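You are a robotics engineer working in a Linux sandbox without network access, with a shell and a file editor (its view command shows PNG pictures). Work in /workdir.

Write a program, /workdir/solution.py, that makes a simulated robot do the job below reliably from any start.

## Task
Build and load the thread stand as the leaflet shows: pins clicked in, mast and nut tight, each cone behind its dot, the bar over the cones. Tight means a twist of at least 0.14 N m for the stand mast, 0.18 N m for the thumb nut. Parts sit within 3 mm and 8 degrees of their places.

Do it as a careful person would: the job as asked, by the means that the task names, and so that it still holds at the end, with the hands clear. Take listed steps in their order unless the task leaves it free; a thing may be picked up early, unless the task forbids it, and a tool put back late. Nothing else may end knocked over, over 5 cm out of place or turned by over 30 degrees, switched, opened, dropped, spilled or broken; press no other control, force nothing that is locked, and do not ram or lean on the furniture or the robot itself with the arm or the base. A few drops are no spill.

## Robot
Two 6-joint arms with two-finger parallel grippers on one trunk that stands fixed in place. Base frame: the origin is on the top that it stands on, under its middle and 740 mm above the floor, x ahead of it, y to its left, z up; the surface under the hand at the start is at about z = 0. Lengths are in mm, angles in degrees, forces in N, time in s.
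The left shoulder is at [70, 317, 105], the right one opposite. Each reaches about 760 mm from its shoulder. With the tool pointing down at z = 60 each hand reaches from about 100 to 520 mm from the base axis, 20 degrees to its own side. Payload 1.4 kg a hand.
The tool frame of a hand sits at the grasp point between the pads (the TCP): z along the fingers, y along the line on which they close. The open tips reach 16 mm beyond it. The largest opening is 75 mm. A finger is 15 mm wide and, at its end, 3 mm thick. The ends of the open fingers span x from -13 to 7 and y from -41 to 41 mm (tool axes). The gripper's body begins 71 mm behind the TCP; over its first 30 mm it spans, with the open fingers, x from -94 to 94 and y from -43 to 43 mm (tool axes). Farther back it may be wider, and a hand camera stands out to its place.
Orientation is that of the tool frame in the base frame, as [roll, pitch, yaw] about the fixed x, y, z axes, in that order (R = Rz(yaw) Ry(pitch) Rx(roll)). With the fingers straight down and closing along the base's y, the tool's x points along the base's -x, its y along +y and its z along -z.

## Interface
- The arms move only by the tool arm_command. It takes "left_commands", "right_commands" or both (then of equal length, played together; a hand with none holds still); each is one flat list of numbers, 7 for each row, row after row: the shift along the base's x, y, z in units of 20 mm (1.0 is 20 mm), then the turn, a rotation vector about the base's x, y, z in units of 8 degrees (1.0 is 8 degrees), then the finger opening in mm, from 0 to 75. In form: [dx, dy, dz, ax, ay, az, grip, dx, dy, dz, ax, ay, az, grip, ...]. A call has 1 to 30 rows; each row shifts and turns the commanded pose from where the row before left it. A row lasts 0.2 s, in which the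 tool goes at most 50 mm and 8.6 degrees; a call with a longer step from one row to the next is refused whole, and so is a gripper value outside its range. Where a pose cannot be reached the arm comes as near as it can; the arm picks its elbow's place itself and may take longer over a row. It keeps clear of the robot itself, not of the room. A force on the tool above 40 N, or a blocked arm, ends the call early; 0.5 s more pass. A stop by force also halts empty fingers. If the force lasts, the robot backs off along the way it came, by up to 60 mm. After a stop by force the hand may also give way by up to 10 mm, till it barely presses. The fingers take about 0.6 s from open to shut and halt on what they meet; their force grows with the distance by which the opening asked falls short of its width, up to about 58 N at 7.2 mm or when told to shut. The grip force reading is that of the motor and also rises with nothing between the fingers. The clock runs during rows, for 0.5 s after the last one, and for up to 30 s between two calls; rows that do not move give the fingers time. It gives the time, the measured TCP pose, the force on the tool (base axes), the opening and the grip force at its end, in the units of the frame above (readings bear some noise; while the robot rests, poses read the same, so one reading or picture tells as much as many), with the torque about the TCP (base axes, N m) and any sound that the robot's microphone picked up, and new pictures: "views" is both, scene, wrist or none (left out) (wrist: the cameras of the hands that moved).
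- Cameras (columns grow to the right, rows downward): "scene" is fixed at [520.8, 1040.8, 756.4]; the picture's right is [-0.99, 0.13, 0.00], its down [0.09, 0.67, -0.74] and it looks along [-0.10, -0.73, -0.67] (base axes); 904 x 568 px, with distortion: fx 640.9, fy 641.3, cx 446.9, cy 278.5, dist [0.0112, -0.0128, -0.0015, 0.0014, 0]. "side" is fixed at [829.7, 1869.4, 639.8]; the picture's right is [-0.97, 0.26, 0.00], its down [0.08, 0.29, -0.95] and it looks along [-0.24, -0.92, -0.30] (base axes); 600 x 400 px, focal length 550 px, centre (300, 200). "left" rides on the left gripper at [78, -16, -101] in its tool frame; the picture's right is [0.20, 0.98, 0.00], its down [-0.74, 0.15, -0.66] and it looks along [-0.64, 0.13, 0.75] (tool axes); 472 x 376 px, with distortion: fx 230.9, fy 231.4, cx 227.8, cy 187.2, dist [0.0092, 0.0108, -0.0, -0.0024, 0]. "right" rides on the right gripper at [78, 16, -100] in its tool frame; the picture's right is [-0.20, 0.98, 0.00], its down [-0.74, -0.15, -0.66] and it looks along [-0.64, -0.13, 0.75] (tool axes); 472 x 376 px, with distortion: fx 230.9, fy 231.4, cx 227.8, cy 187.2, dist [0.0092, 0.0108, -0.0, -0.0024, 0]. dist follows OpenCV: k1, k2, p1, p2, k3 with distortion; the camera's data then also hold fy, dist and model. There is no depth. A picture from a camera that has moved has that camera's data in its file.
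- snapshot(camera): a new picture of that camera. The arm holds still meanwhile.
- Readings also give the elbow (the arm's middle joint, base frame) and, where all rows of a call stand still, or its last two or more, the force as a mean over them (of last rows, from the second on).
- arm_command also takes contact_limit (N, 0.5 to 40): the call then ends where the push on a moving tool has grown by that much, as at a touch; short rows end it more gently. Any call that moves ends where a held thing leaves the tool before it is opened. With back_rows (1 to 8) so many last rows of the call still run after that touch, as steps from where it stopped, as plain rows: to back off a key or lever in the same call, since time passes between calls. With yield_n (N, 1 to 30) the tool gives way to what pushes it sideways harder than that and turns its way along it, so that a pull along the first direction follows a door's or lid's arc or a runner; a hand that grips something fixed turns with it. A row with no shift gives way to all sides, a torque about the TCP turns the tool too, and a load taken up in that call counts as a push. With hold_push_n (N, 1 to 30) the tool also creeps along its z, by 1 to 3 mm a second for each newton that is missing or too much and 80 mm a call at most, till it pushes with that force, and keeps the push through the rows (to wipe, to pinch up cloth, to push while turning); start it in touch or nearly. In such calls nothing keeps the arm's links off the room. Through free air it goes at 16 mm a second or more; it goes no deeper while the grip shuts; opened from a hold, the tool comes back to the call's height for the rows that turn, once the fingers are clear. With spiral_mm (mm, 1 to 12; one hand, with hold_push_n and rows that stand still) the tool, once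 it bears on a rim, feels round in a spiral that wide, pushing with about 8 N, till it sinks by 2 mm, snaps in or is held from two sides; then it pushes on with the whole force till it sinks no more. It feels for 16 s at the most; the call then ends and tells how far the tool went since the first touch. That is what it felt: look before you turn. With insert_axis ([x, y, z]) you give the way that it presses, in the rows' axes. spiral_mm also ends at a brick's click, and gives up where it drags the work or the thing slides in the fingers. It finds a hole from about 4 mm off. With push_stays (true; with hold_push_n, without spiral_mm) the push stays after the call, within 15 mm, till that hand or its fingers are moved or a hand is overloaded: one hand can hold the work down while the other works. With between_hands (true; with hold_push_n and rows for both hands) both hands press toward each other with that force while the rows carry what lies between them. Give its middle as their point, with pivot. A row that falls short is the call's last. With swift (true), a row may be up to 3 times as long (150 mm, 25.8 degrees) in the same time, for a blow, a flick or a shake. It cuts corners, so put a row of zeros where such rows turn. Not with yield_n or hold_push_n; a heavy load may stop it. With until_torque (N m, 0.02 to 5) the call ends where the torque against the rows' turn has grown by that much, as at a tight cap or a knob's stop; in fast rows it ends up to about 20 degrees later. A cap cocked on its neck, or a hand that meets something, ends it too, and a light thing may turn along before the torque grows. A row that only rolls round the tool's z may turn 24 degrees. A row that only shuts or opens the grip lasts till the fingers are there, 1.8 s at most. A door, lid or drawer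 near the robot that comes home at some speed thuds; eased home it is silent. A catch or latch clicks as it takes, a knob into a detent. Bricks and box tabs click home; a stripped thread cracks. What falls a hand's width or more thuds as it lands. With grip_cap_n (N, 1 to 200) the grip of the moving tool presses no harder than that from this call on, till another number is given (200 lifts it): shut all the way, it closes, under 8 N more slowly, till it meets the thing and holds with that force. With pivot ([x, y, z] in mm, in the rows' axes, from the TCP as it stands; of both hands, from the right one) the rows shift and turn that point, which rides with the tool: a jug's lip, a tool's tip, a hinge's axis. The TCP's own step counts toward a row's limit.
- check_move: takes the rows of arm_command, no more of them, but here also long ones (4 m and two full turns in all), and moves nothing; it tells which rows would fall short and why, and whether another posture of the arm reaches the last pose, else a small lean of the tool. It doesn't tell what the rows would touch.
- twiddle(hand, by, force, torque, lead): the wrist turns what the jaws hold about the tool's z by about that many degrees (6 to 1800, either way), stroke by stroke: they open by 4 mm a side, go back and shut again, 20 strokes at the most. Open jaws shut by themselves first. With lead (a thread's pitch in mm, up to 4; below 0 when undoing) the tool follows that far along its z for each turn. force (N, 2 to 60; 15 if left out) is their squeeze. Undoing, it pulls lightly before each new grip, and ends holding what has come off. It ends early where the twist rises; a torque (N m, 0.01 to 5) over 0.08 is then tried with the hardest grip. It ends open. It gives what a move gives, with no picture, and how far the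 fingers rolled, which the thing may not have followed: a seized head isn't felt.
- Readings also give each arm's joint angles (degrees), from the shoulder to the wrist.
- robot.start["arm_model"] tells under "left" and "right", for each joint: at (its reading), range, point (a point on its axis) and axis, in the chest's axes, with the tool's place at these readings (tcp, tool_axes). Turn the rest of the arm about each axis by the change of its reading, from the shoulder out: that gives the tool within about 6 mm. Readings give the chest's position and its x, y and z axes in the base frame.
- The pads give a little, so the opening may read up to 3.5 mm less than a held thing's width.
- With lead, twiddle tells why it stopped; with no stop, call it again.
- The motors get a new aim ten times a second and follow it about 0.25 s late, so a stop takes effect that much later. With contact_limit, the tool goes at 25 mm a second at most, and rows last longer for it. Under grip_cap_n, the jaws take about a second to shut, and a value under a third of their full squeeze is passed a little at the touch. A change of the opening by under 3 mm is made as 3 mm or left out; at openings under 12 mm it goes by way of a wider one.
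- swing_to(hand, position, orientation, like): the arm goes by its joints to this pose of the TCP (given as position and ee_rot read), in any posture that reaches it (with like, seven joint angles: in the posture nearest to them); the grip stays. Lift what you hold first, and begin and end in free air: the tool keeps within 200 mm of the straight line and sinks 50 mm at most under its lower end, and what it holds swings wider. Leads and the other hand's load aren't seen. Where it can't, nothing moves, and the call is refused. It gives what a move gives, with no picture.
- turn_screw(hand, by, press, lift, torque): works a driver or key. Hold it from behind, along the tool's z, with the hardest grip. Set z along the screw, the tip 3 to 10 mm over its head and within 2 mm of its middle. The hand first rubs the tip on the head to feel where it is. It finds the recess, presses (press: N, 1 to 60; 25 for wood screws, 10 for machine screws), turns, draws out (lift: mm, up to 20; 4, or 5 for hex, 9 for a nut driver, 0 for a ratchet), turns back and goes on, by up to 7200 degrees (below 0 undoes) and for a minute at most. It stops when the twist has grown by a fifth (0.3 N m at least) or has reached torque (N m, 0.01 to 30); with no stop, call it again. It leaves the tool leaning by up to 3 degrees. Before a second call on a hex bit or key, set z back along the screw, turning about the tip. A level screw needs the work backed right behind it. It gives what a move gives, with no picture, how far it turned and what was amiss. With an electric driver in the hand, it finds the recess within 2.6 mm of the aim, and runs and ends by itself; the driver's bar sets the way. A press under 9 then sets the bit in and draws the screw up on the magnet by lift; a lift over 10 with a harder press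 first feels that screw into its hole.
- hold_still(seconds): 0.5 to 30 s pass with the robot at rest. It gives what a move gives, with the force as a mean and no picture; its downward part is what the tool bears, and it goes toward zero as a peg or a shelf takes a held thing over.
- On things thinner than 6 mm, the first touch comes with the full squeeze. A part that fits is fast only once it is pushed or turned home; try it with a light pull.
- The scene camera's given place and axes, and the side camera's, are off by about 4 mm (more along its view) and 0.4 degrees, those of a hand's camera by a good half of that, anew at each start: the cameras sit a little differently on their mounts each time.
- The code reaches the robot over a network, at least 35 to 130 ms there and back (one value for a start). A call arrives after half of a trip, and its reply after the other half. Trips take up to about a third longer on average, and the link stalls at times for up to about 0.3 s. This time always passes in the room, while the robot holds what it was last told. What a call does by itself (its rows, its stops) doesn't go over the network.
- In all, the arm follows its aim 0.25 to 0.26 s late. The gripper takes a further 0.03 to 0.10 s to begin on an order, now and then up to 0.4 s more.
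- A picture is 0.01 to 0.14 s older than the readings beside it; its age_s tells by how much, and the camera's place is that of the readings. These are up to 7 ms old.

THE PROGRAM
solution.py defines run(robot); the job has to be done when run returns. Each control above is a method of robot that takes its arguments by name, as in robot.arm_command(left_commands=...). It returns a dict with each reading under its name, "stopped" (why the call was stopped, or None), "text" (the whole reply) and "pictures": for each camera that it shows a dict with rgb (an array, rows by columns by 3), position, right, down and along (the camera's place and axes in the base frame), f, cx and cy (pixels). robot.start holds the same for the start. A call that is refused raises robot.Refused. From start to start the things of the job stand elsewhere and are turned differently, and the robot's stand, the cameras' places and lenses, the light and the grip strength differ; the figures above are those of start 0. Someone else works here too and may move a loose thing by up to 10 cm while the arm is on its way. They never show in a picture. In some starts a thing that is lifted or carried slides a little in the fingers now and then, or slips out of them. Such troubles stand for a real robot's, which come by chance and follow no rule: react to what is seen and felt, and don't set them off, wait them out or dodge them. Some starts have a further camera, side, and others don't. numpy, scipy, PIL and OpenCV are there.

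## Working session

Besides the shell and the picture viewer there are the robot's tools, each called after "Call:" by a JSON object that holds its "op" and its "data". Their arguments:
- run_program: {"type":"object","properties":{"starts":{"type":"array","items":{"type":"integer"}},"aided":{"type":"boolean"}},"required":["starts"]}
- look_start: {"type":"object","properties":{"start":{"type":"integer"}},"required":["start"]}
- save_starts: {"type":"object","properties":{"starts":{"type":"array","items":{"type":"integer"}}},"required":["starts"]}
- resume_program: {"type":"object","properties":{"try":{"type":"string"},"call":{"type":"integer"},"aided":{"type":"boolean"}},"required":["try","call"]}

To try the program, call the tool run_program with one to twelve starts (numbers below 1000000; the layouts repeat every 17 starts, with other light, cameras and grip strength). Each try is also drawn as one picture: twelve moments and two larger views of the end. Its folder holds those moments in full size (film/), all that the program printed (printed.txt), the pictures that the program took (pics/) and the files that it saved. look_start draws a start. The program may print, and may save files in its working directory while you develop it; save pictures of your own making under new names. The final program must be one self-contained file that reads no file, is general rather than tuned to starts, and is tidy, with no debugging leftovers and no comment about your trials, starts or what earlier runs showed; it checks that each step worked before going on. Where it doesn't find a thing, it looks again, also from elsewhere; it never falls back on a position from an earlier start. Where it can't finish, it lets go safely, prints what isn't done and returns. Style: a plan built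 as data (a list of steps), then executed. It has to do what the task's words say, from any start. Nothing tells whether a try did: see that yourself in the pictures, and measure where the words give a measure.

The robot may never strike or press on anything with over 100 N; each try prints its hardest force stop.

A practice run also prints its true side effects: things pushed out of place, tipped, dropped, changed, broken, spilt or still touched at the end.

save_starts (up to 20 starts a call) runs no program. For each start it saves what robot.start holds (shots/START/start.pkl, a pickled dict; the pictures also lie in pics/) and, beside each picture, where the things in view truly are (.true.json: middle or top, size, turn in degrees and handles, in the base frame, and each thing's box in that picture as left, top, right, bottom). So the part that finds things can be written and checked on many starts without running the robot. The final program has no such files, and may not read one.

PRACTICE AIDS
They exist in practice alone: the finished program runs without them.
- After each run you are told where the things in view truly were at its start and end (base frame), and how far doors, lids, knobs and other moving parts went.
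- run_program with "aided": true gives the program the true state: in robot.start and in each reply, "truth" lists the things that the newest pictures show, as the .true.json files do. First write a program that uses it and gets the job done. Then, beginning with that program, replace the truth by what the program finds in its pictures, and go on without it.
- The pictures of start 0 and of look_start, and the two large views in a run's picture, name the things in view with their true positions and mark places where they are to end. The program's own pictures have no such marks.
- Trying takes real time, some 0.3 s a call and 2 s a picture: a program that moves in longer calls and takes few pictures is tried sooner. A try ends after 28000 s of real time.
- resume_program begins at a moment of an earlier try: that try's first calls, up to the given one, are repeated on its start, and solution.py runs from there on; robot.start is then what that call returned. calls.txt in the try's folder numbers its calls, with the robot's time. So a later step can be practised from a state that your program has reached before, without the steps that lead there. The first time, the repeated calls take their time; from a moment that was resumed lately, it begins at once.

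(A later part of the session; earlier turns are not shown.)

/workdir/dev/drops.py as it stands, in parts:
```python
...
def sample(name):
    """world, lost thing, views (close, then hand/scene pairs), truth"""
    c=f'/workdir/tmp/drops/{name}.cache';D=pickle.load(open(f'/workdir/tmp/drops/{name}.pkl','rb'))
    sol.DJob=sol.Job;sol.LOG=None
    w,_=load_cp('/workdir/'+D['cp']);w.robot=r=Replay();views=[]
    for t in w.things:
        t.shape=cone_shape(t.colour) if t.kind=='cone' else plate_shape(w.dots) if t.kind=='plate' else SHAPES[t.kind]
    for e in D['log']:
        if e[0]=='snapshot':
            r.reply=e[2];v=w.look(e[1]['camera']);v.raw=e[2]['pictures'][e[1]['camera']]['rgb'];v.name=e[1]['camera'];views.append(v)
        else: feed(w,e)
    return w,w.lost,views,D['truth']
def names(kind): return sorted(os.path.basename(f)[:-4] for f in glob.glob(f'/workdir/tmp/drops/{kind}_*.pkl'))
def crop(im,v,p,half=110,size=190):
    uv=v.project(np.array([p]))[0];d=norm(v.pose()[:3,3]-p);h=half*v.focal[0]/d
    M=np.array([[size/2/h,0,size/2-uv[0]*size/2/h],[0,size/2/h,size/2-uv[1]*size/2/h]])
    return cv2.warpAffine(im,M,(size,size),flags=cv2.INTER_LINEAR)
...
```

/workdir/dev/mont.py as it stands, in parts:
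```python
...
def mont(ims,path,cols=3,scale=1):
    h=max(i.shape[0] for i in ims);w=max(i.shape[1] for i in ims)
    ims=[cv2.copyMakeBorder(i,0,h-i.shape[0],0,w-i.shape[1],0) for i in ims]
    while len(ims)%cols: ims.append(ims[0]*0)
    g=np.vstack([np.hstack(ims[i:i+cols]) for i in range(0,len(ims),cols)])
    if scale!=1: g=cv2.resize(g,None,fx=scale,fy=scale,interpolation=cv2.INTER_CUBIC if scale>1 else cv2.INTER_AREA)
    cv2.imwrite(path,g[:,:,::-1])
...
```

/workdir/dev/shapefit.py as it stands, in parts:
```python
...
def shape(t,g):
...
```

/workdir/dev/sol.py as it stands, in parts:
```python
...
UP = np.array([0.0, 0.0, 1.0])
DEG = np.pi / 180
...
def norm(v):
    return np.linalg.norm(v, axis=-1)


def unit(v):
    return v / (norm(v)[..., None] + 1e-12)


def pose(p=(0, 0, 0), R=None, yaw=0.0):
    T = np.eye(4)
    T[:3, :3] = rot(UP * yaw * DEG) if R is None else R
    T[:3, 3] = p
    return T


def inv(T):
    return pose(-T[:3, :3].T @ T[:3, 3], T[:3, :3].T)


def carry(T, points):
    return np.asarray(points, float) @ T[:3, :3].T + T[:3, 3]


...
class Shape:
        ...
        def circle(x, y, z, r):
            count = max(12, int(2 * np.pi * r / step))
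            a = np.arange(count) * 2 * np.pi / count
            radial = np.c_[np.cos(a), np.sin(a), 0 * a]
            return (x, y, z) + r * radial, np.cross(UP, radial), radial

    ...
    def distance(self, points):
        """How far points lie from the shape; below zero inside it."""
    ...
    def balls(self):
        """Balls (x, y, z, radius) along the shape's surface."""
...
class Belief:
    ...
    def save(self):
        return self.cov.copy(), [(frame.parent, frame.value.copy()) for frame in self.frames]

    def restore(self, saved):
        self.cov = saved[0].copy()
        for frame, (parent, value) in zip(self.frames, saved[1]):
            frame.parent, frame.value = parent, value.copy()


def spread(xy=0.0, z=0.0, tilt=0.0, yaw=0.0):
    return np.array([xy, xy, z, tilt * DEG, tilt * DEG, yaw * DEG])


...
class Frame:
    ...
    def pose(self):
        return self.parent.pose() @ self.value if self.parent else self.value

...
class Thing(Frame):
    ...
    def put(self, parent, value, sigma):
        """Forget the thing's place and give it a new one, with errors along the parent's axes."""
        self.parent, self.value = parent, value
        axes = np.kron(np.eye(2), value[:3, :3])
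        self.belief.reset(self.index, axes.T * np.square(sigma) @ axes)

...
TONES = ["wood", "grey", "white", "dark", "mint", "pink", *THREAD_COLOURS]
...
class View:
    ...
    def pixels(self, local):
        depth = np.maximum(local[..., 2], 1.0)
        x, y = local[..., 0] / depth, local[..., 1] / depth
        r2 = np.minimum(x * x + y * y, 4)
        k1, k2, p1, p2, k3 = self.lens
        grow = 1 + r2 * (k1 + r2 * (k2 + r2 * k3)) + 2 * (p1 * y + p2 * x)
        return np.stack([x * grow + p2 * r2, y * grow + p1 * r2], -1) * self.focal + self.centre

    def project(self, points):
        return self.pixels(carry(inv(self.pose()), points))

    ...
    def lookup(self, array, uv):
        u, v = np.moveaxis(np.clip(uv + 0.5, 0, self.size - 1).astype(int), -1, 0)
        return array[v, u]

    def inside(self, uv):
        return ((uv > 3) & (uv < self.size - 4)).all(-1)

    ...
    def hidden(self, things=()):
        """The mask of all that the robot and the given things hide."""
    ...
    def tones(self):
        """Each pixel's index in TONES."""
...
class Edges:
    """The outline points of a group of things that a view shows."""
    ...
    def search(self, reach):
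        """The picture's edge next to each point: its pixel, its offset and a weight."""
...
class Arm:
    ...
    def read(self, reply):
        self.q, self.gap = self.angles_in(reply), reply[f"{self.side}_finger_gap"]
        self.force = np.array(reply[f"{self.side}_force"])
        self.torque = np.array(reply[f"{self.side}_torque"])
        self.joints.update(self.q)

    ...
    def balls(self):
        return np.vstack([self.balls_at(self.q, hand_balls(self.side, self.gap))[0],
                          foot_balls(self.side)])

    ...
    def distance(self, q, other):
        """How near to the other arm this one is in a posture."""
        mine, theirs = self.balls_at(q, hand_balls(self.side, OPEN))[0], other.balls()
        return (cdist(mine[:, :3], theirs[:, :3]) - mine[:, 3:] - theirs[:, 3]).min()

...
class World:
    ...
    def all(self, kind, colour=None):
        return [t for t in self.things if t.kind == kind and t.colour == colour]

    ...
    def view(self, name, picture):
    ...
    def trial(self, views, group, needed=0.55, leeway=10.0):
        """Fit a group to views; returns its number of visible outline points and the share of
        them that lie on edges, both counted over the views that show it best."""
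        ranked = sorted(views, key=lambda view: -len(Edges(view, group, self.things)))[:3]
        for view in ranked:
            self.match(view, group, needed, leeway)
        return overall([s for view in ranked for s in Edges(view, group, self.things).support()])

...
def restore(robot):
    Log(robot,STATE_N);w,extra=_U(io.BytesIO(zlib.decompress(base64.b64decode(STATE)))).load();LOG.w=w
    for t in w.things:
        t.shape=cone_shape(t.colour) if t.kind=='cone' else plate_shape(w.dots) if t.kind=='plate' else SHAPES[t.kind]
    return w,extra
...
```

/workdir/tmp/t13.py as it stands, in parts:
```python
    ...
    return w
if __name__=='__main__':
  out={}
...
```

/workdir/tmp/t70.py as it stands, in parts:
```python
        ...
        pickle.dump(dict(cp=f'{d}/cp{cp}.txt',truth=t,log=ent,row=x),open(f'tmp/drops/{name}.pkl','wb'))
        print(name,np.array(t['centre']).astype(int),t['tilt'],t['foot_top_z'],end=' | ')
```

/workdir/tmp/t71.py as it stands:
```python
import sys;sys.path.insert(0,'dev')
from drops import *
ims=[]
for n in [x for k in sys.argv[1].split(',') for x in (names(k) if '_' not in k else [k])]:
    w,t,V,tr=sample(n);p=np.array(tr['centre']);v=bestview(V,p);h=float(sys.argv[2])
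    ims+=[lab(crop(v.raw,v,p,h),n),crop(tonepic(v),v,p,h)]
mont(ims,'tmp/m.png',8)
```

View /workdir/tmp/m.png

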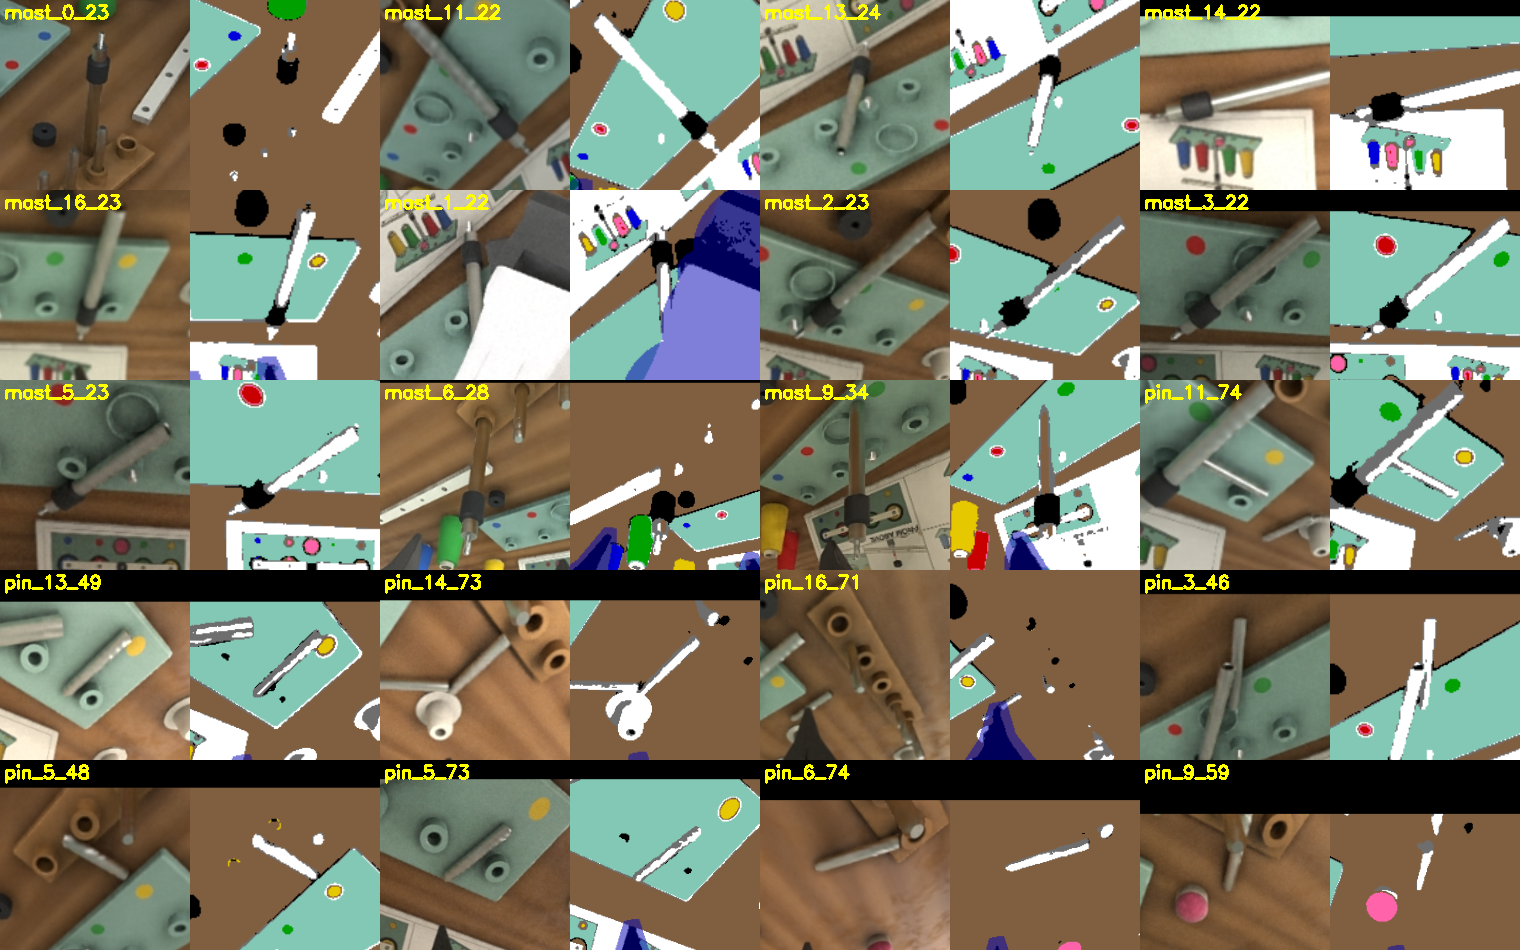

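```bash
cd /workdir && export OMP_NUM_THREADS=1 && python3 tmp/t71.py cone_0_231,cone_1_97,cone_2_100,cone_8_240,holder_0_174,holder_14_202,holder_2_254,holder_9_212,holder_5_223,holder_16_235,cushion_11_161,cushion_14_228,cushion_5_249,cushion_9_186,nut_13_182,nut_14_124,nut_1_177,nut_5_147,nut_6_185,nut_0_199,nut_8_214,bar_6_212,cushion_3_199,nut_16_208 60
```

```text
(no output)
```

View /workdir/tmp/m.png

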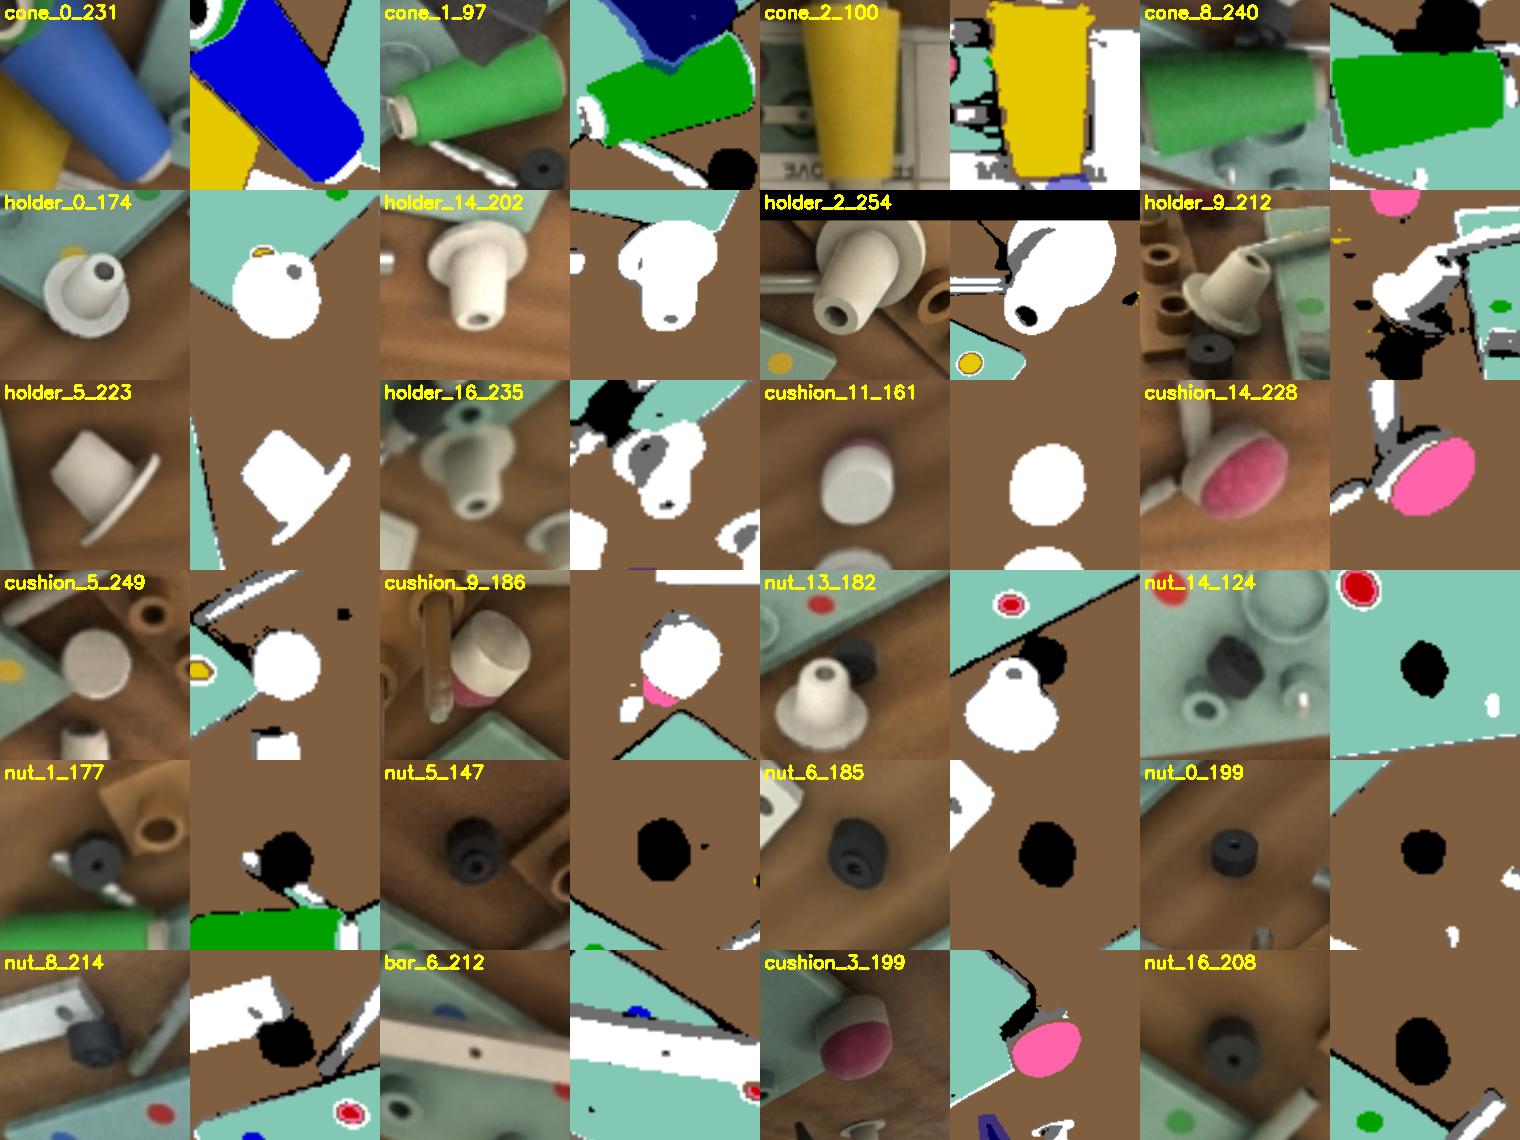

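```bash
cd /workdir && export OMP_NUM_THREADS=1 && cat > tmp/t72.py <<'E'
import sys;sys.path.insert(0,'dev')
from drops import *
OWN={"mast":("white","grey","dark"),"pin":("white","grey"),"holder":("white","grey"),"bar":("white","grey"),"cone":("white",),"nut":("dark",),"cushion":("pink","white","grey")}
def depths(view,thing,known,centre):
    unknown=view.hidden([t for t in known if t.kind not in('plate','rack')])>0
    own=np.isin(view.tones(),[TONES.index(t) for t in (*OWN[thing.kind],thing.colour) if t])
    size=int(70*view.focal[0]/norm(view.pose()[:3,3]-centre))
    unknown|=cv2.dilate(cv2.morphologyEx(own.astype(np.uint8),cv2.MORPH_OPEN,np.ones((size,size))),np.ones((9,9)))>0
    own&=~unknown
    D=cv2.distanceTransform((own|unknown).astype(np.uint8),cv2.DIST_L2,3)-cv2.distanceTransform((~own).astype(np.uint8),cv2.DIST_L2,3)
    return np.where(unknown,np.nan,D.clip(-999,999))
def tumbled(views,thing,known,within,rng,count=4):
    centre=thing.at()*[1,1,0];balls=thing.shape.balls();balls=balls[::1+len(balls)//40]
    middle=thing.shape.height/2*UP
    maps=[depths(v,thing,known,centre) for v in views]
    def rate(R,p):
        points=(balls[:,:3]-middle)@R.transpose(0,2,1)
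        at=p-np.outer((points[...,2]-balls[:,3]).min(1),UP)
        merit=-0.002*p[:,2]
        for v,D in zip(views,maps):
            local=carry(inv(v.pose()),points+at[:,None]);uv=v.pixels(local)
            d=v.lookup(D,uv)*local[...,2]/v.focal[0]
            s=np.where(d>0,np.minimum(d/(0.8*balls[:,3]),1),d/(15+np.abs(d)))
            merit=merit+np.nan_to_num(s*(v.inside(uv)&(local[...,2]>30))).mean(1)
        return merit,at
    N=3000
    R=Rotation.random(N,rng).as_matrix();p=centre+rng.normal(size=(N,3))*[within/2,within/2,0]
    merit,at=rate(R,p)
    for k,size in enumerate(np.geomspace(30,1.5,60)):
        n=len(p);step=rng.normal(size=(n,6))*size*rng.uniform(0.2,1,(n,1))
        R2=Rotation.from_rotvec(step[:,3:]*1.5*DEG).as_matrix()@R;p2=p+step[:,:3]*[1,1,.5];p2[:,2]=p2[:,2].clip(0)
        m2,a2=rate(R2,p2);b=m2>merit;R[b],p[b],merit[b],at[b]=R2[b],p2[b],m2[b],a2[b]
        keep=np.argsort(-merit)[:max(200,int(n*.88))];R,p,merit,at=R[keep],p[keep],merit[keep],at[keep]
    out=[]
    for k in range(len(p)):
        if len(out)<count and all(norm(at[k]-at[j])>25 or abs(R[k,:,2]@R[j,:,2])<.9 for j in out): out.append(k)
    return [(merit[k],pose(at[k],R[k])@pose(-middle)) for k in out]
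if __name__=='__main__':
  for n in [x for k in sys.argv[1].split(',') for x in (names(k) if '_' not in k else [k])]:
    w,t,V,tr=sample(n);V=[v for v in V if v.name!='scene'][-3:]+V[-1:];t0=time.time()
    F=tumbled(V,t,[x for x in w.things if x is not t],200,w.rng)
    print(n.ljust(15),tr['tilt'],'d%.0f'%norm(t.at()[:2]-tr['centre'][:2]),'%.1fs'%(time.time()-t0),' | '.join('%.2f e%.0f t%.0f'%(m,norm(carry(T,t.shape.height/2*UP)-tr['centre']),np.arccos(T[2,2])/DEG) for m,T in F))
E
(python3 tmp/t72.py mast,pin > tmp/o1.txt &  python3 tmp/t72.py bar,nut,cushion,cone_0_231,cone_1_97,cone_2_100,cone_8_240,holder_0_174,holder_14_202,holder_2_254,holder_9_212,holder_5_223,holder_16_235 > tmp/o2.txt; wait); cat tmp/o1.txt tmp/o2.txt
```

```text
mast_0_23       0 d87 0.4s 1.18 e274 t93 | 1.18 e266 t93 | 1.03 e12 t15 | 1.02 e263 t74
mast_11_22      79 d31 0.4s 3.14 e11 t80 | 2.51 e16 t101 | 2.48 e44 t129 | 2.44 e45 t78
mast_13_24      90 d30 0.4s 2.31 e9 t100 | 2.03 e35 t103 | 1.99 e30 t115 | 1.98 e42 t124
mast_14_22      88 d90 0.4s 2.82 e16 t90 | 2.45 e11 t91 | 2.01 e41 t107 | 1.97 e79 t123
mast_16_23      86 d50 0.4s 2.88 e6 t86 | 2.69 e43 t121 | 2.57 e20 t92 | 2.44 e35 t96
mast_1_22       90 d24 0.4s 2.67 e6 t102 | 2.61 e45 t123 | 2.50 e38 t121 | 2.28 e50 t86
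mast_2_23       85 d30 0.4s 3.54 e8 t86 | 2.69 e26 t95 | 2.58 e85 t91 | 2.49 e46 t125
mast_3_22       83 d41 0.4s 2.67 e19 t81 | 2.62 e10 t74 | 2.45 e17 t104 | 2.39 e43 t131
mast_5_23       92 d36 0.4s 3.75 e10 t98 | 3.25 e38 t126 | 3.12 e17 t74 | 3.06 e17 t78
mast_6_28       0 d75 0.4s 1.37 e231 t116 | 1.25 e20 t29 | 1.23 e164 t120 | 1.23 e193 t131
mast_9_34       0 d73 0.4s 0.97 e352 t134 | 0.91 e13 t3 | 0.83 e155 t61 | 0.79 e195 t116
pin_0_48        90 d29 0.2s 3.89 e138 t85 | 3.24 e112 t96 | 3.07 e168 t78 | 2.67 e123 t81
pin_0_73        90 d65 0.3s 3.57 e3 t92 | 2.45 e29 t94 | 2.35 e22 t119 | 2.25 e29 t91
pin_11_48       90 d126 0.2s 3.63 e182 t78 | 3.44 e189 t67 | 3.26 e189 t93 | 2.68 e179 t76
pin_11_74       90 d71 0.3s 3.43 e56 t101 | 3.09 e133 t97 | 2.96 e71 t74 | 2.85 e18 t82
pin_13_49       90 d62 0.3s 3.04 e6 t95 | 2.97 e103 t98 | 2.79 e94 t76 | 2.75 e125 t75
pin_13_74       0 d83 0.2s 3.97 e193 t86 | 3.71 e222 t76 | 3.62 e195 t113 | 3.61 e185 t121
pin_14_48       90 d44 0.2s 3.81 e180 t84 | 2.94 e206 t98 | 2.85 e178 t104 | 2.85 e174 t116
pin_14_73       98 d46 0.2s 2.95 e238 t99 | 2.91 e208 t131 | 2.68 e34 t130 | 2.48 e13 t102
pin_16_47       90 d59 0.3s 3.00 e97 t70 | 2.99 e103 t72 | 2.99 e97 t82 | 2.97 e104 t69
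pin_16_71       0 d81 0.3s 3.05 e122 t94 | 2.97 e113 t79 | 2.89 e92 t95 | 2.67 e96 t103
pin_1_47        90 d101 0.2s 3.97 e202 t84 | 3.84 e180 t85 | 3.78 e207 t108 | 3.62 e177 t72
pin_1_71        90 d95 0.2s 3.30 e5 t92 | 2.96 e135 t94 | 2.78 e154 t82 | 2.58 e114 t91
pin_2_48        90 d72 0.2s 3.99 e53 t97 | 3.93 e50 t109 | 3.88 e50 t109 | 3.77 e64 t64
pin_2_74        90 d46 0.3s 3.40 e67 t112 | 3.19 e51 t72 | 3.18 e63 t41 | 3.14 e57 t85
pin_3_46        73 d51 0.3s 2.95 e53 t96 | 2.87 e77 t94 | 2.75 e24 t71 | 2.69 e7 t66
pin_3_71        90 d212 0.3s 2.96 e297 t83 | 2.83 e276 t99 | 2.62 e323 t99 | 2.56 e301 t75
pin_5_48        78 d108 0.2s 3.86 e204 t83 | 3.70 e4 t102 | 3.66 e175 t104 | 3.12 e199 t119
pin_5_73        90 d47 0.3s 3.56 e114 t83 | 3.53 e131 t84 | 2.87 e122 t72 | 2.77 e4 t93
pin_6_74        99 d55 0.2s 2.42 e43 t135 | 2.35 e15 t119 | 2.16 e6 t83 | 2.11 e6 t75
pin_8_62        90 d55 0.2s 2.08 e6 t86 | 1.97 e58 t138 | 1.97 e29 t128 | 1.53 e163 t84
pin_8_87        90 d264 0.3s 2.40 e144 t119 | 2.10 e146 t94 | 2.06 e161 t153 | 1.86 e126 t129
pin_9_59        102 d32 0.2s 2.95 e422 t75 | 1.46 e4 t104 | 1.37 e296 t122 | 1.32 e215 t82
pin_9_84        90 d18 0.3s 3.31 e3 t91 | 2.54 e11 t111 | 2.27 e52 t134 | 2.24 e29 t81
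bar_11_238      0 d25 0.4s 3.32 e25 t30 | 3.28 e9 t111 | 3.22 e20 t16 | 3.21 e15 t52
bar_14_254      180 d18 0.3s 3.23 e6 t180 | 3.17 e21 t107 | 3.16 e11 t138 | 3.14 e20 t33
bar_1_125       0 d31 0.4s 3.00 e22 t109 | 2.98 e8 t112 | 2.96 e37 t51 | 2.95 e11 t6
bar_2_177       0 d22 0.4s 1.33 e13 t15 | 1.33 e38 t67 | 1.29 e71 t98 | 1.25 e30 t51
bar_3_173       0 d121 0.4s 2.05 e235 t35 | 1.66 e272 t143 | 1.66 e234 t142 | 1.65 e393 t149
bar_5_97        0 d27 0.4s 3.89 e14 t144 | 3.85 e18 t111 | 3.82 e12 t100 | 3.69 e20 t176
bar_6_212       0 d64 0.4s 3.58 e8 t38 | 3.50 e9 t16 | 3.34 e16 t68 | 3.31 e24 t114
bar_8_112       0 d82 0.4s 2.62 e16 t147 | 2.51 e33 t127 | 2.46 e21 t11 | 2.40 e19 t100
bar_9_134       0 d22 0.4s 2.76 e8 t105 | 2.74 e9 t153 | 2.73 e10 t9 | 2.70 e11 t133
nut_0_199       0 d50 0.4s 4.00 e4 t149 | 4.00 e5 t137 | 3.99 e5 t56 | 3.99 e2 t47
nut_13_182      90 d84 0.4s 2.66 e10 t69 | 2.59 e6 t122 | 2.56 e7 t42 | 2.54 e8 t81
nut_14_124      90 d27 0.4s 3.91 e1 t94 | 3.91 e3 t75 | 3.87 e6 t132 | 3.86 e7 t55
nut_16_208      0 d46 0.3s 3.19 e7 t101 | 3.13 e7 t134 | 3.12 e7 t104 | 3.12 e5 t67
nut_1_177       22 d92 0.4s 2.33 e5 t69 | 2.22 e20 t93 | 2.15 e7 t96 | 2.14 e17 t139
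nut_2_228       90 d63 0.3s 4.00 e2 t106 | 4.00 e3 t106 | 3.99 e3 t138 | 3.99 e3 t128
nut_5_147       180 d99 0.4s 4.00 e3 t155 | 4.00 e3 t164 | 4.00 e6 t73 | 4.00 e5 t128
nut_6_185       180 d98 0.4s 3.00 e1 t5 | 3.00 e2 t32 | 3.00 e2 t32 | 3.00 e3 t159
nut_8_214       147 d79 0.4s 3.00 e1 t122 | 3.00 e3 t57 | 3.00 e2 t140 | 3.00 e5 t22
cushion_11_161  180 d98 0.4s 3.99 e7 t49 | 3.99 e7 t59 | 3.99 e8 t112 | 3.99 e7 t33
cushion_13_236  0 d76 0.4s 2.36 e323 t25 | 2.32 e320 t65 | 2.30 e323 t73 | 2.21 e320 t44
cushion_14_228  30 d90 0.4s 4.00 e162 t56 | 4.00 e163 t49 | 4.00 e161 t144 | 4.00 e164 t97
cushion_16_157  0 d86 0.4s 3.74 e1 t172 | 3.71 e4 t114 | 3.68 e3 t105 | 3.65 e2 t107
cushion_1_203   0 d72 0.4s 3.82 e3 t89 | 3.67 e5 t119 | 3.63 e6 t122 | 3.59 e4 t147
cushion_2_153   0 d47 0.4s 3.24 e6 t92 | 3.17 e6 t79 | 3.08 e5 t120 | 3.05 e5 t111
cushion_3_199   0 d80 0.4s 3.99 e102 t123 | 3.99 e98 t85 | 3.99 e99 t146 | 3.99 e96 t131
cushion_5_249   128 d80 0.4s 3.75 e7 t52 | 3.74 e5 t39 | 3.72 e6 t80 | 3.71 e8 t19
cushion_6_248   0 d86 0.4s 3.11 e4 t101 | 3.01 e3 t102 | 3.00 e213 t104 | 2.98 e211 t130
cushion_8_187   0 d57 0.4s 4.00 e101 t51 | 4.00 e107 t127 | 4.00 e108 t73 | 4.00 e107 t23
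cushion_9_186   92 d134 0.4s 2.99 e266 t169 | 2.97 e279 t154 | 2.97 e250 t142 | 2.93 e360 t141
cone_0_231      81 d21 0.5s 2.27 e11 t82 | 2.21 e26 t99 | 2.20 e10 t72 | 2.07 e13 t128
cone_1_97       86 d119 0.5s 2.72 e20 t44 | 2.59 e18 t141 | 2.46 e23 t55 | 2.31 e12 t89
cone_2_100      35 d90 0.5s 1.39 e421 t64 | 0.74 e363 t51 | 0.71 e336 t38 | 0.69 e325 t159
cone_8_240      96 d87 0.5s 2.04 e201 t138 | 1.95 e9 t90 | 1.93 e178 t125 | 1.83 e6 t116
holder_0_174    26 d61 0.4s 3.98 e17 t104 | 3.94 e14 t112 | 3.93 e17 t112 | 3.93 e13 t103
holder_14_202   19 d89 0.3s 3.95 e1 t23 | 3.86 e9 t113 | 3.84 e9 t120 | 3.80 e6 t59
holder_2_254    39 d62 0.3s 3.95 e17 t43 | 3.82 e12 t127 | 3.77 e5 t58 | 3.76 e12 t58
holder_9_212    34 d78 0.3s 3.63 e2 t34 | 3.48 e4 t50 | 3.47 e2 t32 | 3.47 e5 t68
holder_5_223    112 d116 0.4s 2.89 e4 t120 | 2.71 e13 t29 | 2.65 e6 t114 | 2.64 e8 t117
holder_16_235   0 d87 0.3s 4.00 e18 t114 | 3.99 e8 t26 | 3.98 e13 t130 | 3.94 e2 t45
```

```bash
cd /workdir && export OMP_NUM_THREADS=1 && python3 - <<'E'
import re
s=open('tmp/t70.py').read()
s=s.replace("row=x)","row=x,every=[t for e in L if cp<=e[3]<=end for t in e[2].get('truth',[]) if t['name'] in KIND])")
s=s.replace("        print(name,","        0 and print(name,")
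open('tmp/t70.py','w').write(s)
s=open('dev/drops.py').read()
s=s.replace("    return w,w.lost,views,D['truth']","""    c=np.array(D['truth']['centre']);mids=np.array([t.at(t.shape.height/2*UP) for t in w.things if t is not w.lost])
    extra=np.unique([t['centre'] for t in D['every'] if norm(mids-t['centre']).min()>14 and norm(c-t['centre'])>14],axis=0)
    for v in views:
        fg=~np.isin(v.tones(),[TONES.index('wood'),TONES.index('mint')])&(v.hidden([t for t in w.things if t is not w.lost and t.kind not in('plate','rack')])==0)
        n,lb=cv2.connectedComponents(cv2.morphologyEx(fg.astype(np.uint8),cv2.MORPH_OPEN,np.ones((3,3))))
        near=lambda p:{v.lookup(lb,v.project(p[None])+o)[0] for o in [(0,0),(2,0),(-2,0),(0,2),(0,-2)]}
        kill=set().union(*[near(p) for p in extra],set())-near(c)-{0}
        v.covered=v.covered|cv2.dilate(np.isin(lb,list(kill)).astype(np.uint8),np.ones((5,5)))
    return w,w.lost,views,D['truth']""")
open('dev/drops.py','w').write(s)
s=open('tmp/t72.py').read()
a=s.index('def tumbled');b=s.index('    N=3000')
s=s[:a]+'''def tumbled(views,thing,known,within,rng,count=4):
    shape=thing.shape;centre=thing.at()*[1,1,0];middle=shape.height/2*UP
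    cloud=rng.uniform(-1,1,(20000,3))*(shape.radius,shape.radius,shape.height/2)
    marks=cloud[np.abs(shape.distance(cloud+middle)+1.5)<0.7][:70]
    maps=[depths(v,thing,known,centre) for v in views]
    def rate(R,p):
        points=marks@R.transpose(0,2,1)
        at=p-np.outer(points[...,2].min(1)-1.5,UP)
        merit=0
        for v,D in zip(views,maps):
            local=carry(inv(v.pose()),points+at[:,None]);uv=v.pixels(local)
            d=v.lookup(D,uv)*local[...,2]/v.focal[0]
            s=np.where(d>0,1,0.5+1.5*d/(8+np.abs(d)))
            s=np.nan_to_num(s*(v.inside(uv)&(local[...,2]>30))).mean(1)
            c=(uv-uv.mean(1,keepdims=True))*local[...,2:]/v.focal[0]
            area=np.linalg.det(c.transpose(0,2,1)@c)**.5/np.prod(np.linalg.svd(marks)[1][:2])
            merit=merit+np.where(s>0,s*area**AP,s)
        return merit-0.002*p[:,2],at
'''+s[b:]
s=s.replace("OWN={","AP=float(os.environ.get('AP',.4))\nOWN={")
open('tmp/t72.py','w').write(s)
E
python3 tmp/t70.py; (python3 tmp/t72.py mast,pin > tmp/o1.txt &  python3 tmp/t72.py bar,nut,cushion,cone_0_231,cone_1_97,cone_2_100,cone_8_240,holder_0_174,holder_14_202,holder_2_254,holder_9_212,holder_5_223,holder_16_235 > tmp/o2.txt; wait); cat tmp/o1.txt tmp/o2.txt | cut -d'|' -f1-2 | paste - - | column -t -s$'\t'
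```

```text
bash: column: command not found
```

```bash
cd /workdir && cat tmp/o1.txt tmp/o2.txt | cut -d'|' -f1-2 | sed -e 's/  */ /g' -e 's/ 0\..s//' | paste - -
```

```text
mast_0_23 0 d87 1.0s 1.21 e267 t97 | 1.14 e185 t88 	mast_11_22 79 d31 1.0s 2.90 e3 t77 | 2.86 e27 t104 
mast_13_24 90 d30 1.0s 2.03 e17 t99 | 1.97 e14 t96 	mast_14_22 88 d90 1.0s 2.46 e6 t86 | 2.29 e25 t88 
mast_16_23 86 d50 1.0s 2.64 e11 t85 | 2.62 e16 t98 	mast_1_22 90 d24 1.0s 2.32 e21 t83 | 2.31 e4 t96 
mast_2_23 85 d30 1.1s 3.12 e4 t94 | 2.91 e29 t93 	mast_3_22 83 d41 1.1s 2.81 e13 t86 | 2.80 e17 t104 
mast_5_23 92 d36 1.1s 3.44 e15 t89 | 3.26 e18 t101 	mast_6_28 0 d75 1.0s 1.06 e199 t87 | 0.91 e179 t154 
mast_9_34 0 d73 1.0s 1.28 e18 t179 | 1.08 e16 t170 	pin_0_48 90 d29 1.0s 2.51 e23 t95 | 1.95 e113 t91 
pin_0_73 90 d65 1.1s 3.57 e4 t89 | 2.05 e12 t109 	pin_11_48 90 d126 1.1s 2.27 e7 t91 | 1.32 e21 t102 
pin_11_74 90 d71 1.0s 2.80 e14 t106 | 2.62 e62 t69 	pin_13_49 90 d62 1.0s 3.24 e3 t88 | 2.45 e9 t116 
pin_13_74 0 d83 1.0s 1.35 e206 t85 | 1.33 e204 t88 	pin_14_48 90 d44 1.0s 2.48 e34 t85 | 2.17 e7 t81 
pin_14_73 98 d46 1.1s 2.44 e4 t78 | 1.94 e6 t101 	pin_16_47 90 d59 1.1s 2.31 e2 t90 | 1.97 e17 t68 
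pin_16_71 0 d81 1.0s 1.99 e272 t88 | 1.79 e254 t108 	pin_1_47 90 d101 1.0s 3.38 e4 t93 | 2.32 e17 t115 
pin_1_71 90 d95 1.1s 3.41 e5 t91 | 2.48 e20 t71 	pin_2_48 90 d72 1.1s 1.60 e285 t63 | 1.54 e268 t85 
pin_2_74 90 d46 1.1s 1.43 e168 t100 | 1.42 e181 t94 	pin_3_46 73 d51 1.1s 2.98 e61 t80 | 2.92 e33 t74 
pin_3_71 90 d212 1.1s 1.74 e4 t93 | 1.64 e391 t81 	pin_5_48 78 d108 1.1s 3.28 e5 t78 | 2.64 e31 t93 
pin_5_73 90 d47 1.1s 2.54 e4 t90 | 1.73 e60 t95 	pin_6_74 99 d55 1.1s 2.25 e8 t96 | 2.03 e13 t117 
pin_8_62 90 d55 1.1s 1.79 e216 t87 | 1.70 e169 t78 	pin_8_87 90 d264 1.2s 2.07 e160 t90 | 1.85 e150 t90 
pin_9_59 102 d32 1.1s 1.81 e267 t92 | 1.72 e212 t103 	pin_9_84 90 d18 1.1s 3.17 e3 t86 | 2.14 e10 t113 
bar_11_238 0 d25 1.0s 2.73 e11 t126 | 2.72 e30 t159 	bar_14_254 180 d18 1.0s 2.91 e42 t149 | 2.88 e15 t144 
bar_1_125 0 d31 1.0s 2.67 e13 t24 | 2.67 e15 t173 	bar_2_177 0 d22 1.0s 1.02 e18 t136 | 1.01 e14 t16 
bar_3_173 0 d121 1.0s 1.50 e21 t19 | 1.44 e46 t61 	bar_5_97 0 d27 1.0s 3.40 e6 t176 | 3.35 e11 t25 
bar_6_212 0 d64 1.0s 3.38 e12 t154 | 3.05 e19 t26 	bar_8_112 0 d82 1.1s 2.44 e6 t27 | 2.30 e21 t114 
bar_9_134 0 d22 1.1s 2.35 e5 t177 | 2.14 e32 t1 	nut_0_199 0 d50 1.0s 3.83 e2 t27 | 3.81 e3 t42 
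nut_13_182 90 d84 1.0s 2.39 e7 t85 | 2.31 e7 t74 	nut_14_124 90 d27 1.0s 3.56 e1 t95 | 3.56 e6 t62 
nut_16_208 0 d46 1.0s 3.20 e5 t28 | 3.13 e5 t127 	nut_1_177 22 d92 1.0s 2.21 e5 t144 | 2.17 e4 t61 
nut_2_228 90 d63 1.0s 3.65 e2 t56 | 3.64 e1 t120 	nut_5_147 180 d99 1.0s 3.91 e8 t142 | 3.90 e4 t162 
nut_6_185 180 d98 1.0s 3.10 e4 t153 | 3.08 e2 t178 	nut_8_214 147 d79 1.0s 2.95 e2 t155 | 2.95 e5 t32 
cushion_11_161 180 d98 1.0s 4.06 e7 t79 | 4.04 e11 t26 	cushion_13_236 0 d76 1.0s 2.22 e2 t5 | 2.15 e3 t101 
cushion_14_228 30 d90 1.1s 3.34 e4 t26 | 3.26 e4 t45 	cushion_16_157 0 d86 1.0s 3.84 e4 t30 | 3.82 e6 t141 
cushion_1_203 0 d72 1.0s 3.66 e4 t102 | 3.64 e2 t65 	cushion_2_153 0 d47 1.0s 3.07 e2 t111 | 3.06 e4 t88 
cushion_3_199 0 d80 1.0s 3.92 e6 t61 | 3.88 e6 t32 	cushion_5_249 128 d80 1.0s 3.82 e6 t71 | 3.81 e5 t21 
cushion_6_248 0 d86 1.1s 3.19 e4 t67 | 3.14 e5 t81 	cushion_8_187 0 d57 1.0s 3.33 e2 t5 | 3.17 e2 t76 
cushion_9_186 92 d134 1.1s 2.73 e5 t96 | 2.72 e3 t137 	cone_0_231 81 d21 1.1s 2.16 e8 t77 | 2.06 e9 t82 
cone_1_97 86 d119 1.1s 2.52 e5 t93 | 2.31 e9 t72 	cone_2_100 35 d90 1.1s 1.05 e377 t154 | 1.04 e430 t103 
cone_8_240 96 d87 1.1s 1.95 e6 t108 | 1.78 e6 t85 	holder_0_174 26 d61 1.1s 3.90 e12 t132 | 3.84 e17 t109 
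holder_14_202 19 d89 1.1s 3.77 e4 t23 | 3.70 e12 t114 	holder_2_254 39 d62 1.1s 3.70 e14 t43 | 3.56 e17 t46 
holder_9_212 34 d78 1.1s 3.51 e6 t35 | 3.49 e5 t45 	holder_5_223 112 d116 1.1s 2.85 e5 t125 | 2.56 e12 t7 
holder_16_235 0 d87 1.0s 3.76 e3 t34 | 3.75 e8 t116 	
```

```bash
cd /workdir && export OMP_NUM_THREADS=1 && cat > tmp/t73.py <<'E'
import sys;sys.path.insert(0,'dev');sys.path.insert(0,'tmp')
from t72 import *
def settle(thing,T):
    return T
def variants(thing,T):
    mid=thing.shape.height/2*UP;c=carry(T,mid);R=T[:3,:3]
    if thing.shape.slabs:
        x=unit(np.cross(R[:,1],UP));Rs=[np.c_[x,R[:,1],np.cross(x,R[:,1])]]
    else:
        Rs=[R,R@np.diag([1,-1,-1.])]
        if thing.shape.height<50: Rs+=[np.eye(3),np.diag([1,-1,-1.])]
    return [pose(c,R)@pose(-mid) for R in Rs]
def stage2(w,t,V,cands):
    out=[];saved=w.belief.save();mid=t.shape.height/2*UP
    for m,T0 in cands:
        for T in variants(t,T0):
            t.put(w.table,inv(w.table.pose())@T,spread(8,5,8,8))
            n,s=w.trial(V,[t],0.4,25)
            out.append((s*(n>=25),n,m,t.pose()));w.belief.restore(saved)
    return sorted(out,key=lambda e:-e[0])
if __name__=='__main__':
  for n in [x for k in sys.argv[1].split(',') for x in (names(k) if '_' not in k else [k])]:
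    w,t,V,tr=sample(n);V=[v for v in V if v.name!='scene'][-3:]+V[-1:];t0=time.time()
    F=tumbled(V,t,[x for x in w.things if x is not t],200,w.rng);O=stage2(w,t,V,F)
    err=lambda T:(norm(carry(T,t.shape.height/2*UP)-tr['centre']),np.arccos(T[2,2].clip(-1,1))/DEG)
    good=lambda T:err(T)[0]<9 and (abs(err(T)[1]-tr['tilt']%(180 if t.kind=='bar' else 999))<15)
    b=O[0];alt=next((o for o in O if good(o[3])!=good(b[3])),None)
    print(n,tr['tilt'],'%.0fs'%(time.time()-t0),'OK ' if good(b[3]) else 'BAD',' | '.join('%.2f n%d e%.0f t%.0f'%(o[0],o[1],*err(o[3])) for o in [b,alt] if o))
E
(python3 tmp/t73.py mast,pin > tmp/o1.txt &  python3 tmp/t73.py bar,nut,cushion,cone_0_231,cone_1_97,cone_2_100,cone_8_240,holder_0_174,holder_14_202,holder_2_254,holder_9_212,holder_5_223,holder_16_235 > tmp/o2.txt; wait); cat tmp/o1.txt tmp/o2.txt | paste - -
```

```text
mast_0_23 0 3s BAD 0.52 n171 e180 t92	mast_11_22 79 3s OK  0.90 n220 e2 t79 | 0.67 n210 e27 t87
mast_13_24 90 3s OK  0.74 n188 e4 t88 | 0.58 n213 e14 t91	mast_14_22 88 3s BAD 0.65 n188 e27 t105
mast_16_23 86 3s OK  0.80 n232 e0 t86 | 0.51 n197 e84 t85	mast_1_22 90 3s BAD 0.64 n180 e16 t96 | 0.59 n219 e8 t93
mast_2_23 85 3s OK  0.85 n217 e3 t85 | 0.54 n157 e16 t102	mast_3_22 83 3s OK  0.90 n227 e3 t84 | 0.67 n217 e15 t77
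mast_5_23 92 3s OK  0.85 n211 e9 t90 | 0.79 n168 e14 t83	mast_6_28 0 2s BAD 0.66 n116 e306 t88
mast_9_34 0 3s OK  0.76 n234 e8 t0 | 0.65 n247 e14 t23	pin_0_48 90 2s BAD 0.84 n43 e185 t88
pin_0_73 90 2s OK  0.78 n126 e4 t97 | 0.69 n39 e160 t99	pin_11_48 90 2s OK  0.77 n116 e5 t95 | 0.59 n51 e282 t100
pin_11_74 90 2s BAD 0.80 n102 e9 t75	pin_13_49 90 2s BAD 0.65 n99 e24 t83
pin_13_74 0 2s BAD 0.94 n53 e197 t93	pin_14_48 90 2s BAD 0.90 n71 e179 t89 | 0.74 n116 e4 t84
pin_14_73 98 2s BAD 0.77 n104 e3 t78 | 0.75 n105 e5 t97	pin_16_47 90 2s BAD 0.85 n55 e191 t89 | 0.75 n112 e2 t83
pin_16_71 0 2s BAD 0.88 n75 e259 t64	pin_1_47 90 3s OK  0.75 n116 e5 t82 | 0.66 n119 e4 t108
pin_1_71 90 3s BAD 0.75 n92 e10 t80 | 0.72 n104 e4 t94	pin_2_48 90 2s BAD 0.73 n49 e274 t111
pin_2_74 90 2s BAD 0.76 n33 e159 t104	pin_3_46 73 3s BAD 0.82 n109 e76 t73 | 0.72 n110 e5 t81
pin_3_71 90 2s OK  0.70 n77 e5 t86 | 0.61 n107 e390 t97	pin_5_48 78 3s OK  0.69 n124 e4 t73 | 0.68 n128 e5 t107
pin_5_73 90 2s BAD 0.86 n43 e63 t95 | 0.79 n116 e2 t84	pin_6_74 99 3s OK  0.69 n87 e8 t95 | 0.61 n93 e20 t53
pin_8_62 90 3s BAD 0.84 n57 e217 t88 | 0.68 n110 e2 t92	pin_8_87 90 2s BAD 0.74 n92 e165 t92
pin_9_59 102 2s BAD 0.70 n40 e261 t93	pin_9_84 90 2s BAD 0.86 n69 e12 t70 | 0.55 n109 e8 t86
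bar_11_238 0 2s OK  0.90 n364 e1 t2	bar_14_254 180 2s OK  0.88 n374 e2 t4 | 0.38 n384 e37 t21
bar_1_125 0 2s OK  0.98 n421 e2 t9	bar_2_177 0 2s OK  0.98 n370 e3 t3
bar_3_173 0 2s OK  1.00 n307 e2 t0 | 0.46 n314 e20 t23	bar_5_97 0 2s BAD 0.99 n410 e3 t15
bar_6_212 0 2s OK  0.89 n401 e1 t0	bar_8_112 0 2s OK  0.98 n353 e1 t1
bar_9_134 0 2s OK  0.96 n414 e1 t2	nut_0_199 0 3s OK  0.98 n87 e1 t6 | 0.96 n51 e4 t176
nut_13_182 90 3s BAD 0.66 n41 e4 t180 | 0.50 n78 e5 t86	nut_14_124 90 3s BAD 0.76 n54 e2 t130 | 0.45 n82 e7 t84
nut_16_208 0 3s OK  0.84 n81 e3 t1 | 0.71 n49 e5 t179	nut_1_177 22 3s OK  0.74 n61 e3 t27 | 0.60 n63 e3 t5
nut_2_228 90 3s BAD 0.82 n49 e5 t180	nut_5_147 180 4s OK  0.94 n49 e2 t179 | 0.90 n83 e3 t10
nut_6_185 180 3s OK  1.00 n53 e1 t180 | 0.99 n86 e2 t7	nut_8_214 147 3s OK  0.75 n57 e5 t148 | 0.58 n53 e2 t175
cushion_11_161 180 4s OK  0.81 n99 e2 t177 | 0.67 n92 e1 t164	cushion_13_236 0 4s OK  0.93 n91 e2 t9 | 0.78 n100 e4 t53
cushion_14_228 30 4s OK  0.92 n85 e3 t20 | 0.89 n83 e3 t13	cushion_16_157 0 4s OK  0.94 n99 e2 t8 | 0.78 n101 e1 t35
cushion_1_203 0 4s OK  0.93 n116 e2 t4 | 0.83 n122 e3 t59	cushion_2_153 0 4s OK  0.98 n102 e2 t11 | 0.86 n90 e9 t167
cushion_3_199 0 4s OK  0.93 n107 e1 t9 | 0.81 n107 e2 t24	cushion_5_249 128 4s OK  0.93 n101 e1 t127 | 0.56 n104 e4 t161
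cushion_6_248 0 4s OK  0.97 n119 e1 t8 | 0.86 n121 e5 t29	cushion_8_187 0 4s OK  0.94 n103 e2 t9 | 0.89 n79 e10 t169
cushion_9_186 92 4s BAD 0.73 n93 e4 t67 | 0.70 n92 e3 t95	cone_0_231 81 3s OK  0.86 n135 e1 t81 | 0.55 n135 e25 t111
cone_1_97 86 3s OK  0.94 n144 e3 t86 | 0.57 n137 e8 t117	cone_2_100 35 2s BAD 0.12 n102 e389 t145
cone_8_240 96 3s OK  0.91 n139 e2 t96 | 0.45 n143 e6 t74	holder_0_174 26 4s OK  0.98 n127 e2 t26 | 0.53 n97 e16 t108
holder_14_202 19 3s OK  0.95 n128 e4 t18 | 0.58 n97 e15 t119	holder_2_254 39 3s OK  0.91 n137 e1 t38 | 0.84 n98 e5 t56
holder_9_212 34 4s OK  0.95 n143 e1 t33 | 0.56 n133 e3 t17	holder_5_223 112 4s OK  0.70 n137 e2 t112 | 0.39 n130 e11 t6
holder_16_235 0 4s OK  0.98 n110 e6 t1 | 0.63 n123 e2 t21	
```

```bash
cd /workdir && export OMP_NUM_THREADS=1 && cat > tmp/t74.py <<'E'
import sys;sys.path.insert(0,'dev');sys.path.insert(0,'tmp')
from t73 import *
ims=[]
for n in sys.argv[1].split(','):
    w,t,V,tr=sample(n);V=[v for v in V if v.name!='scene'][-3:]+V[-1:];p=np.array(tr['centre'])
    F=tumbled(V,t,[x for x in w.things if x is not t],200,w.rng);O=stage2(w,t,V,F)
    t.put(w.table,inv(w.table.pose())@O[0][3],spread())
    for v in V:
        im=v.raw.copy();im[v.hidden([x for x in w.things if x is not t and x.kind not in('plate','rack')])>0,2]+=60
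        h=float(sys.argv[2]);c=crop(im,v,p,h,230);e=Edges(v,[t],w.things)
        if len(e):
            uv=v.project(e.points());_,off,ww=e.search(2);u0=v.project(p[None])[0];k=115/(h*v.focal[0]/norm(v.pose()[:3,3]-p))
            for q,o,x in zip(uv,off,ww): cv2.circle(c,tuple(((q-u0)*k+115).round().astype(int).tolist()),1,(0,255,0) if abs(o)<1.1 and x>.3 else (255,0,255),-1)
        ims.append(lab(c,n[:8]+v.name[0]))
mont(ims,'tmp/m.png',8)
E
python3 tmp/t74.py mast_14_22,mast_1_22,mast_13_24,mast_0_23,pin_13_49,pin_9_84,cone_2_100,pin_2_48 115
```

```text
(no output)
```

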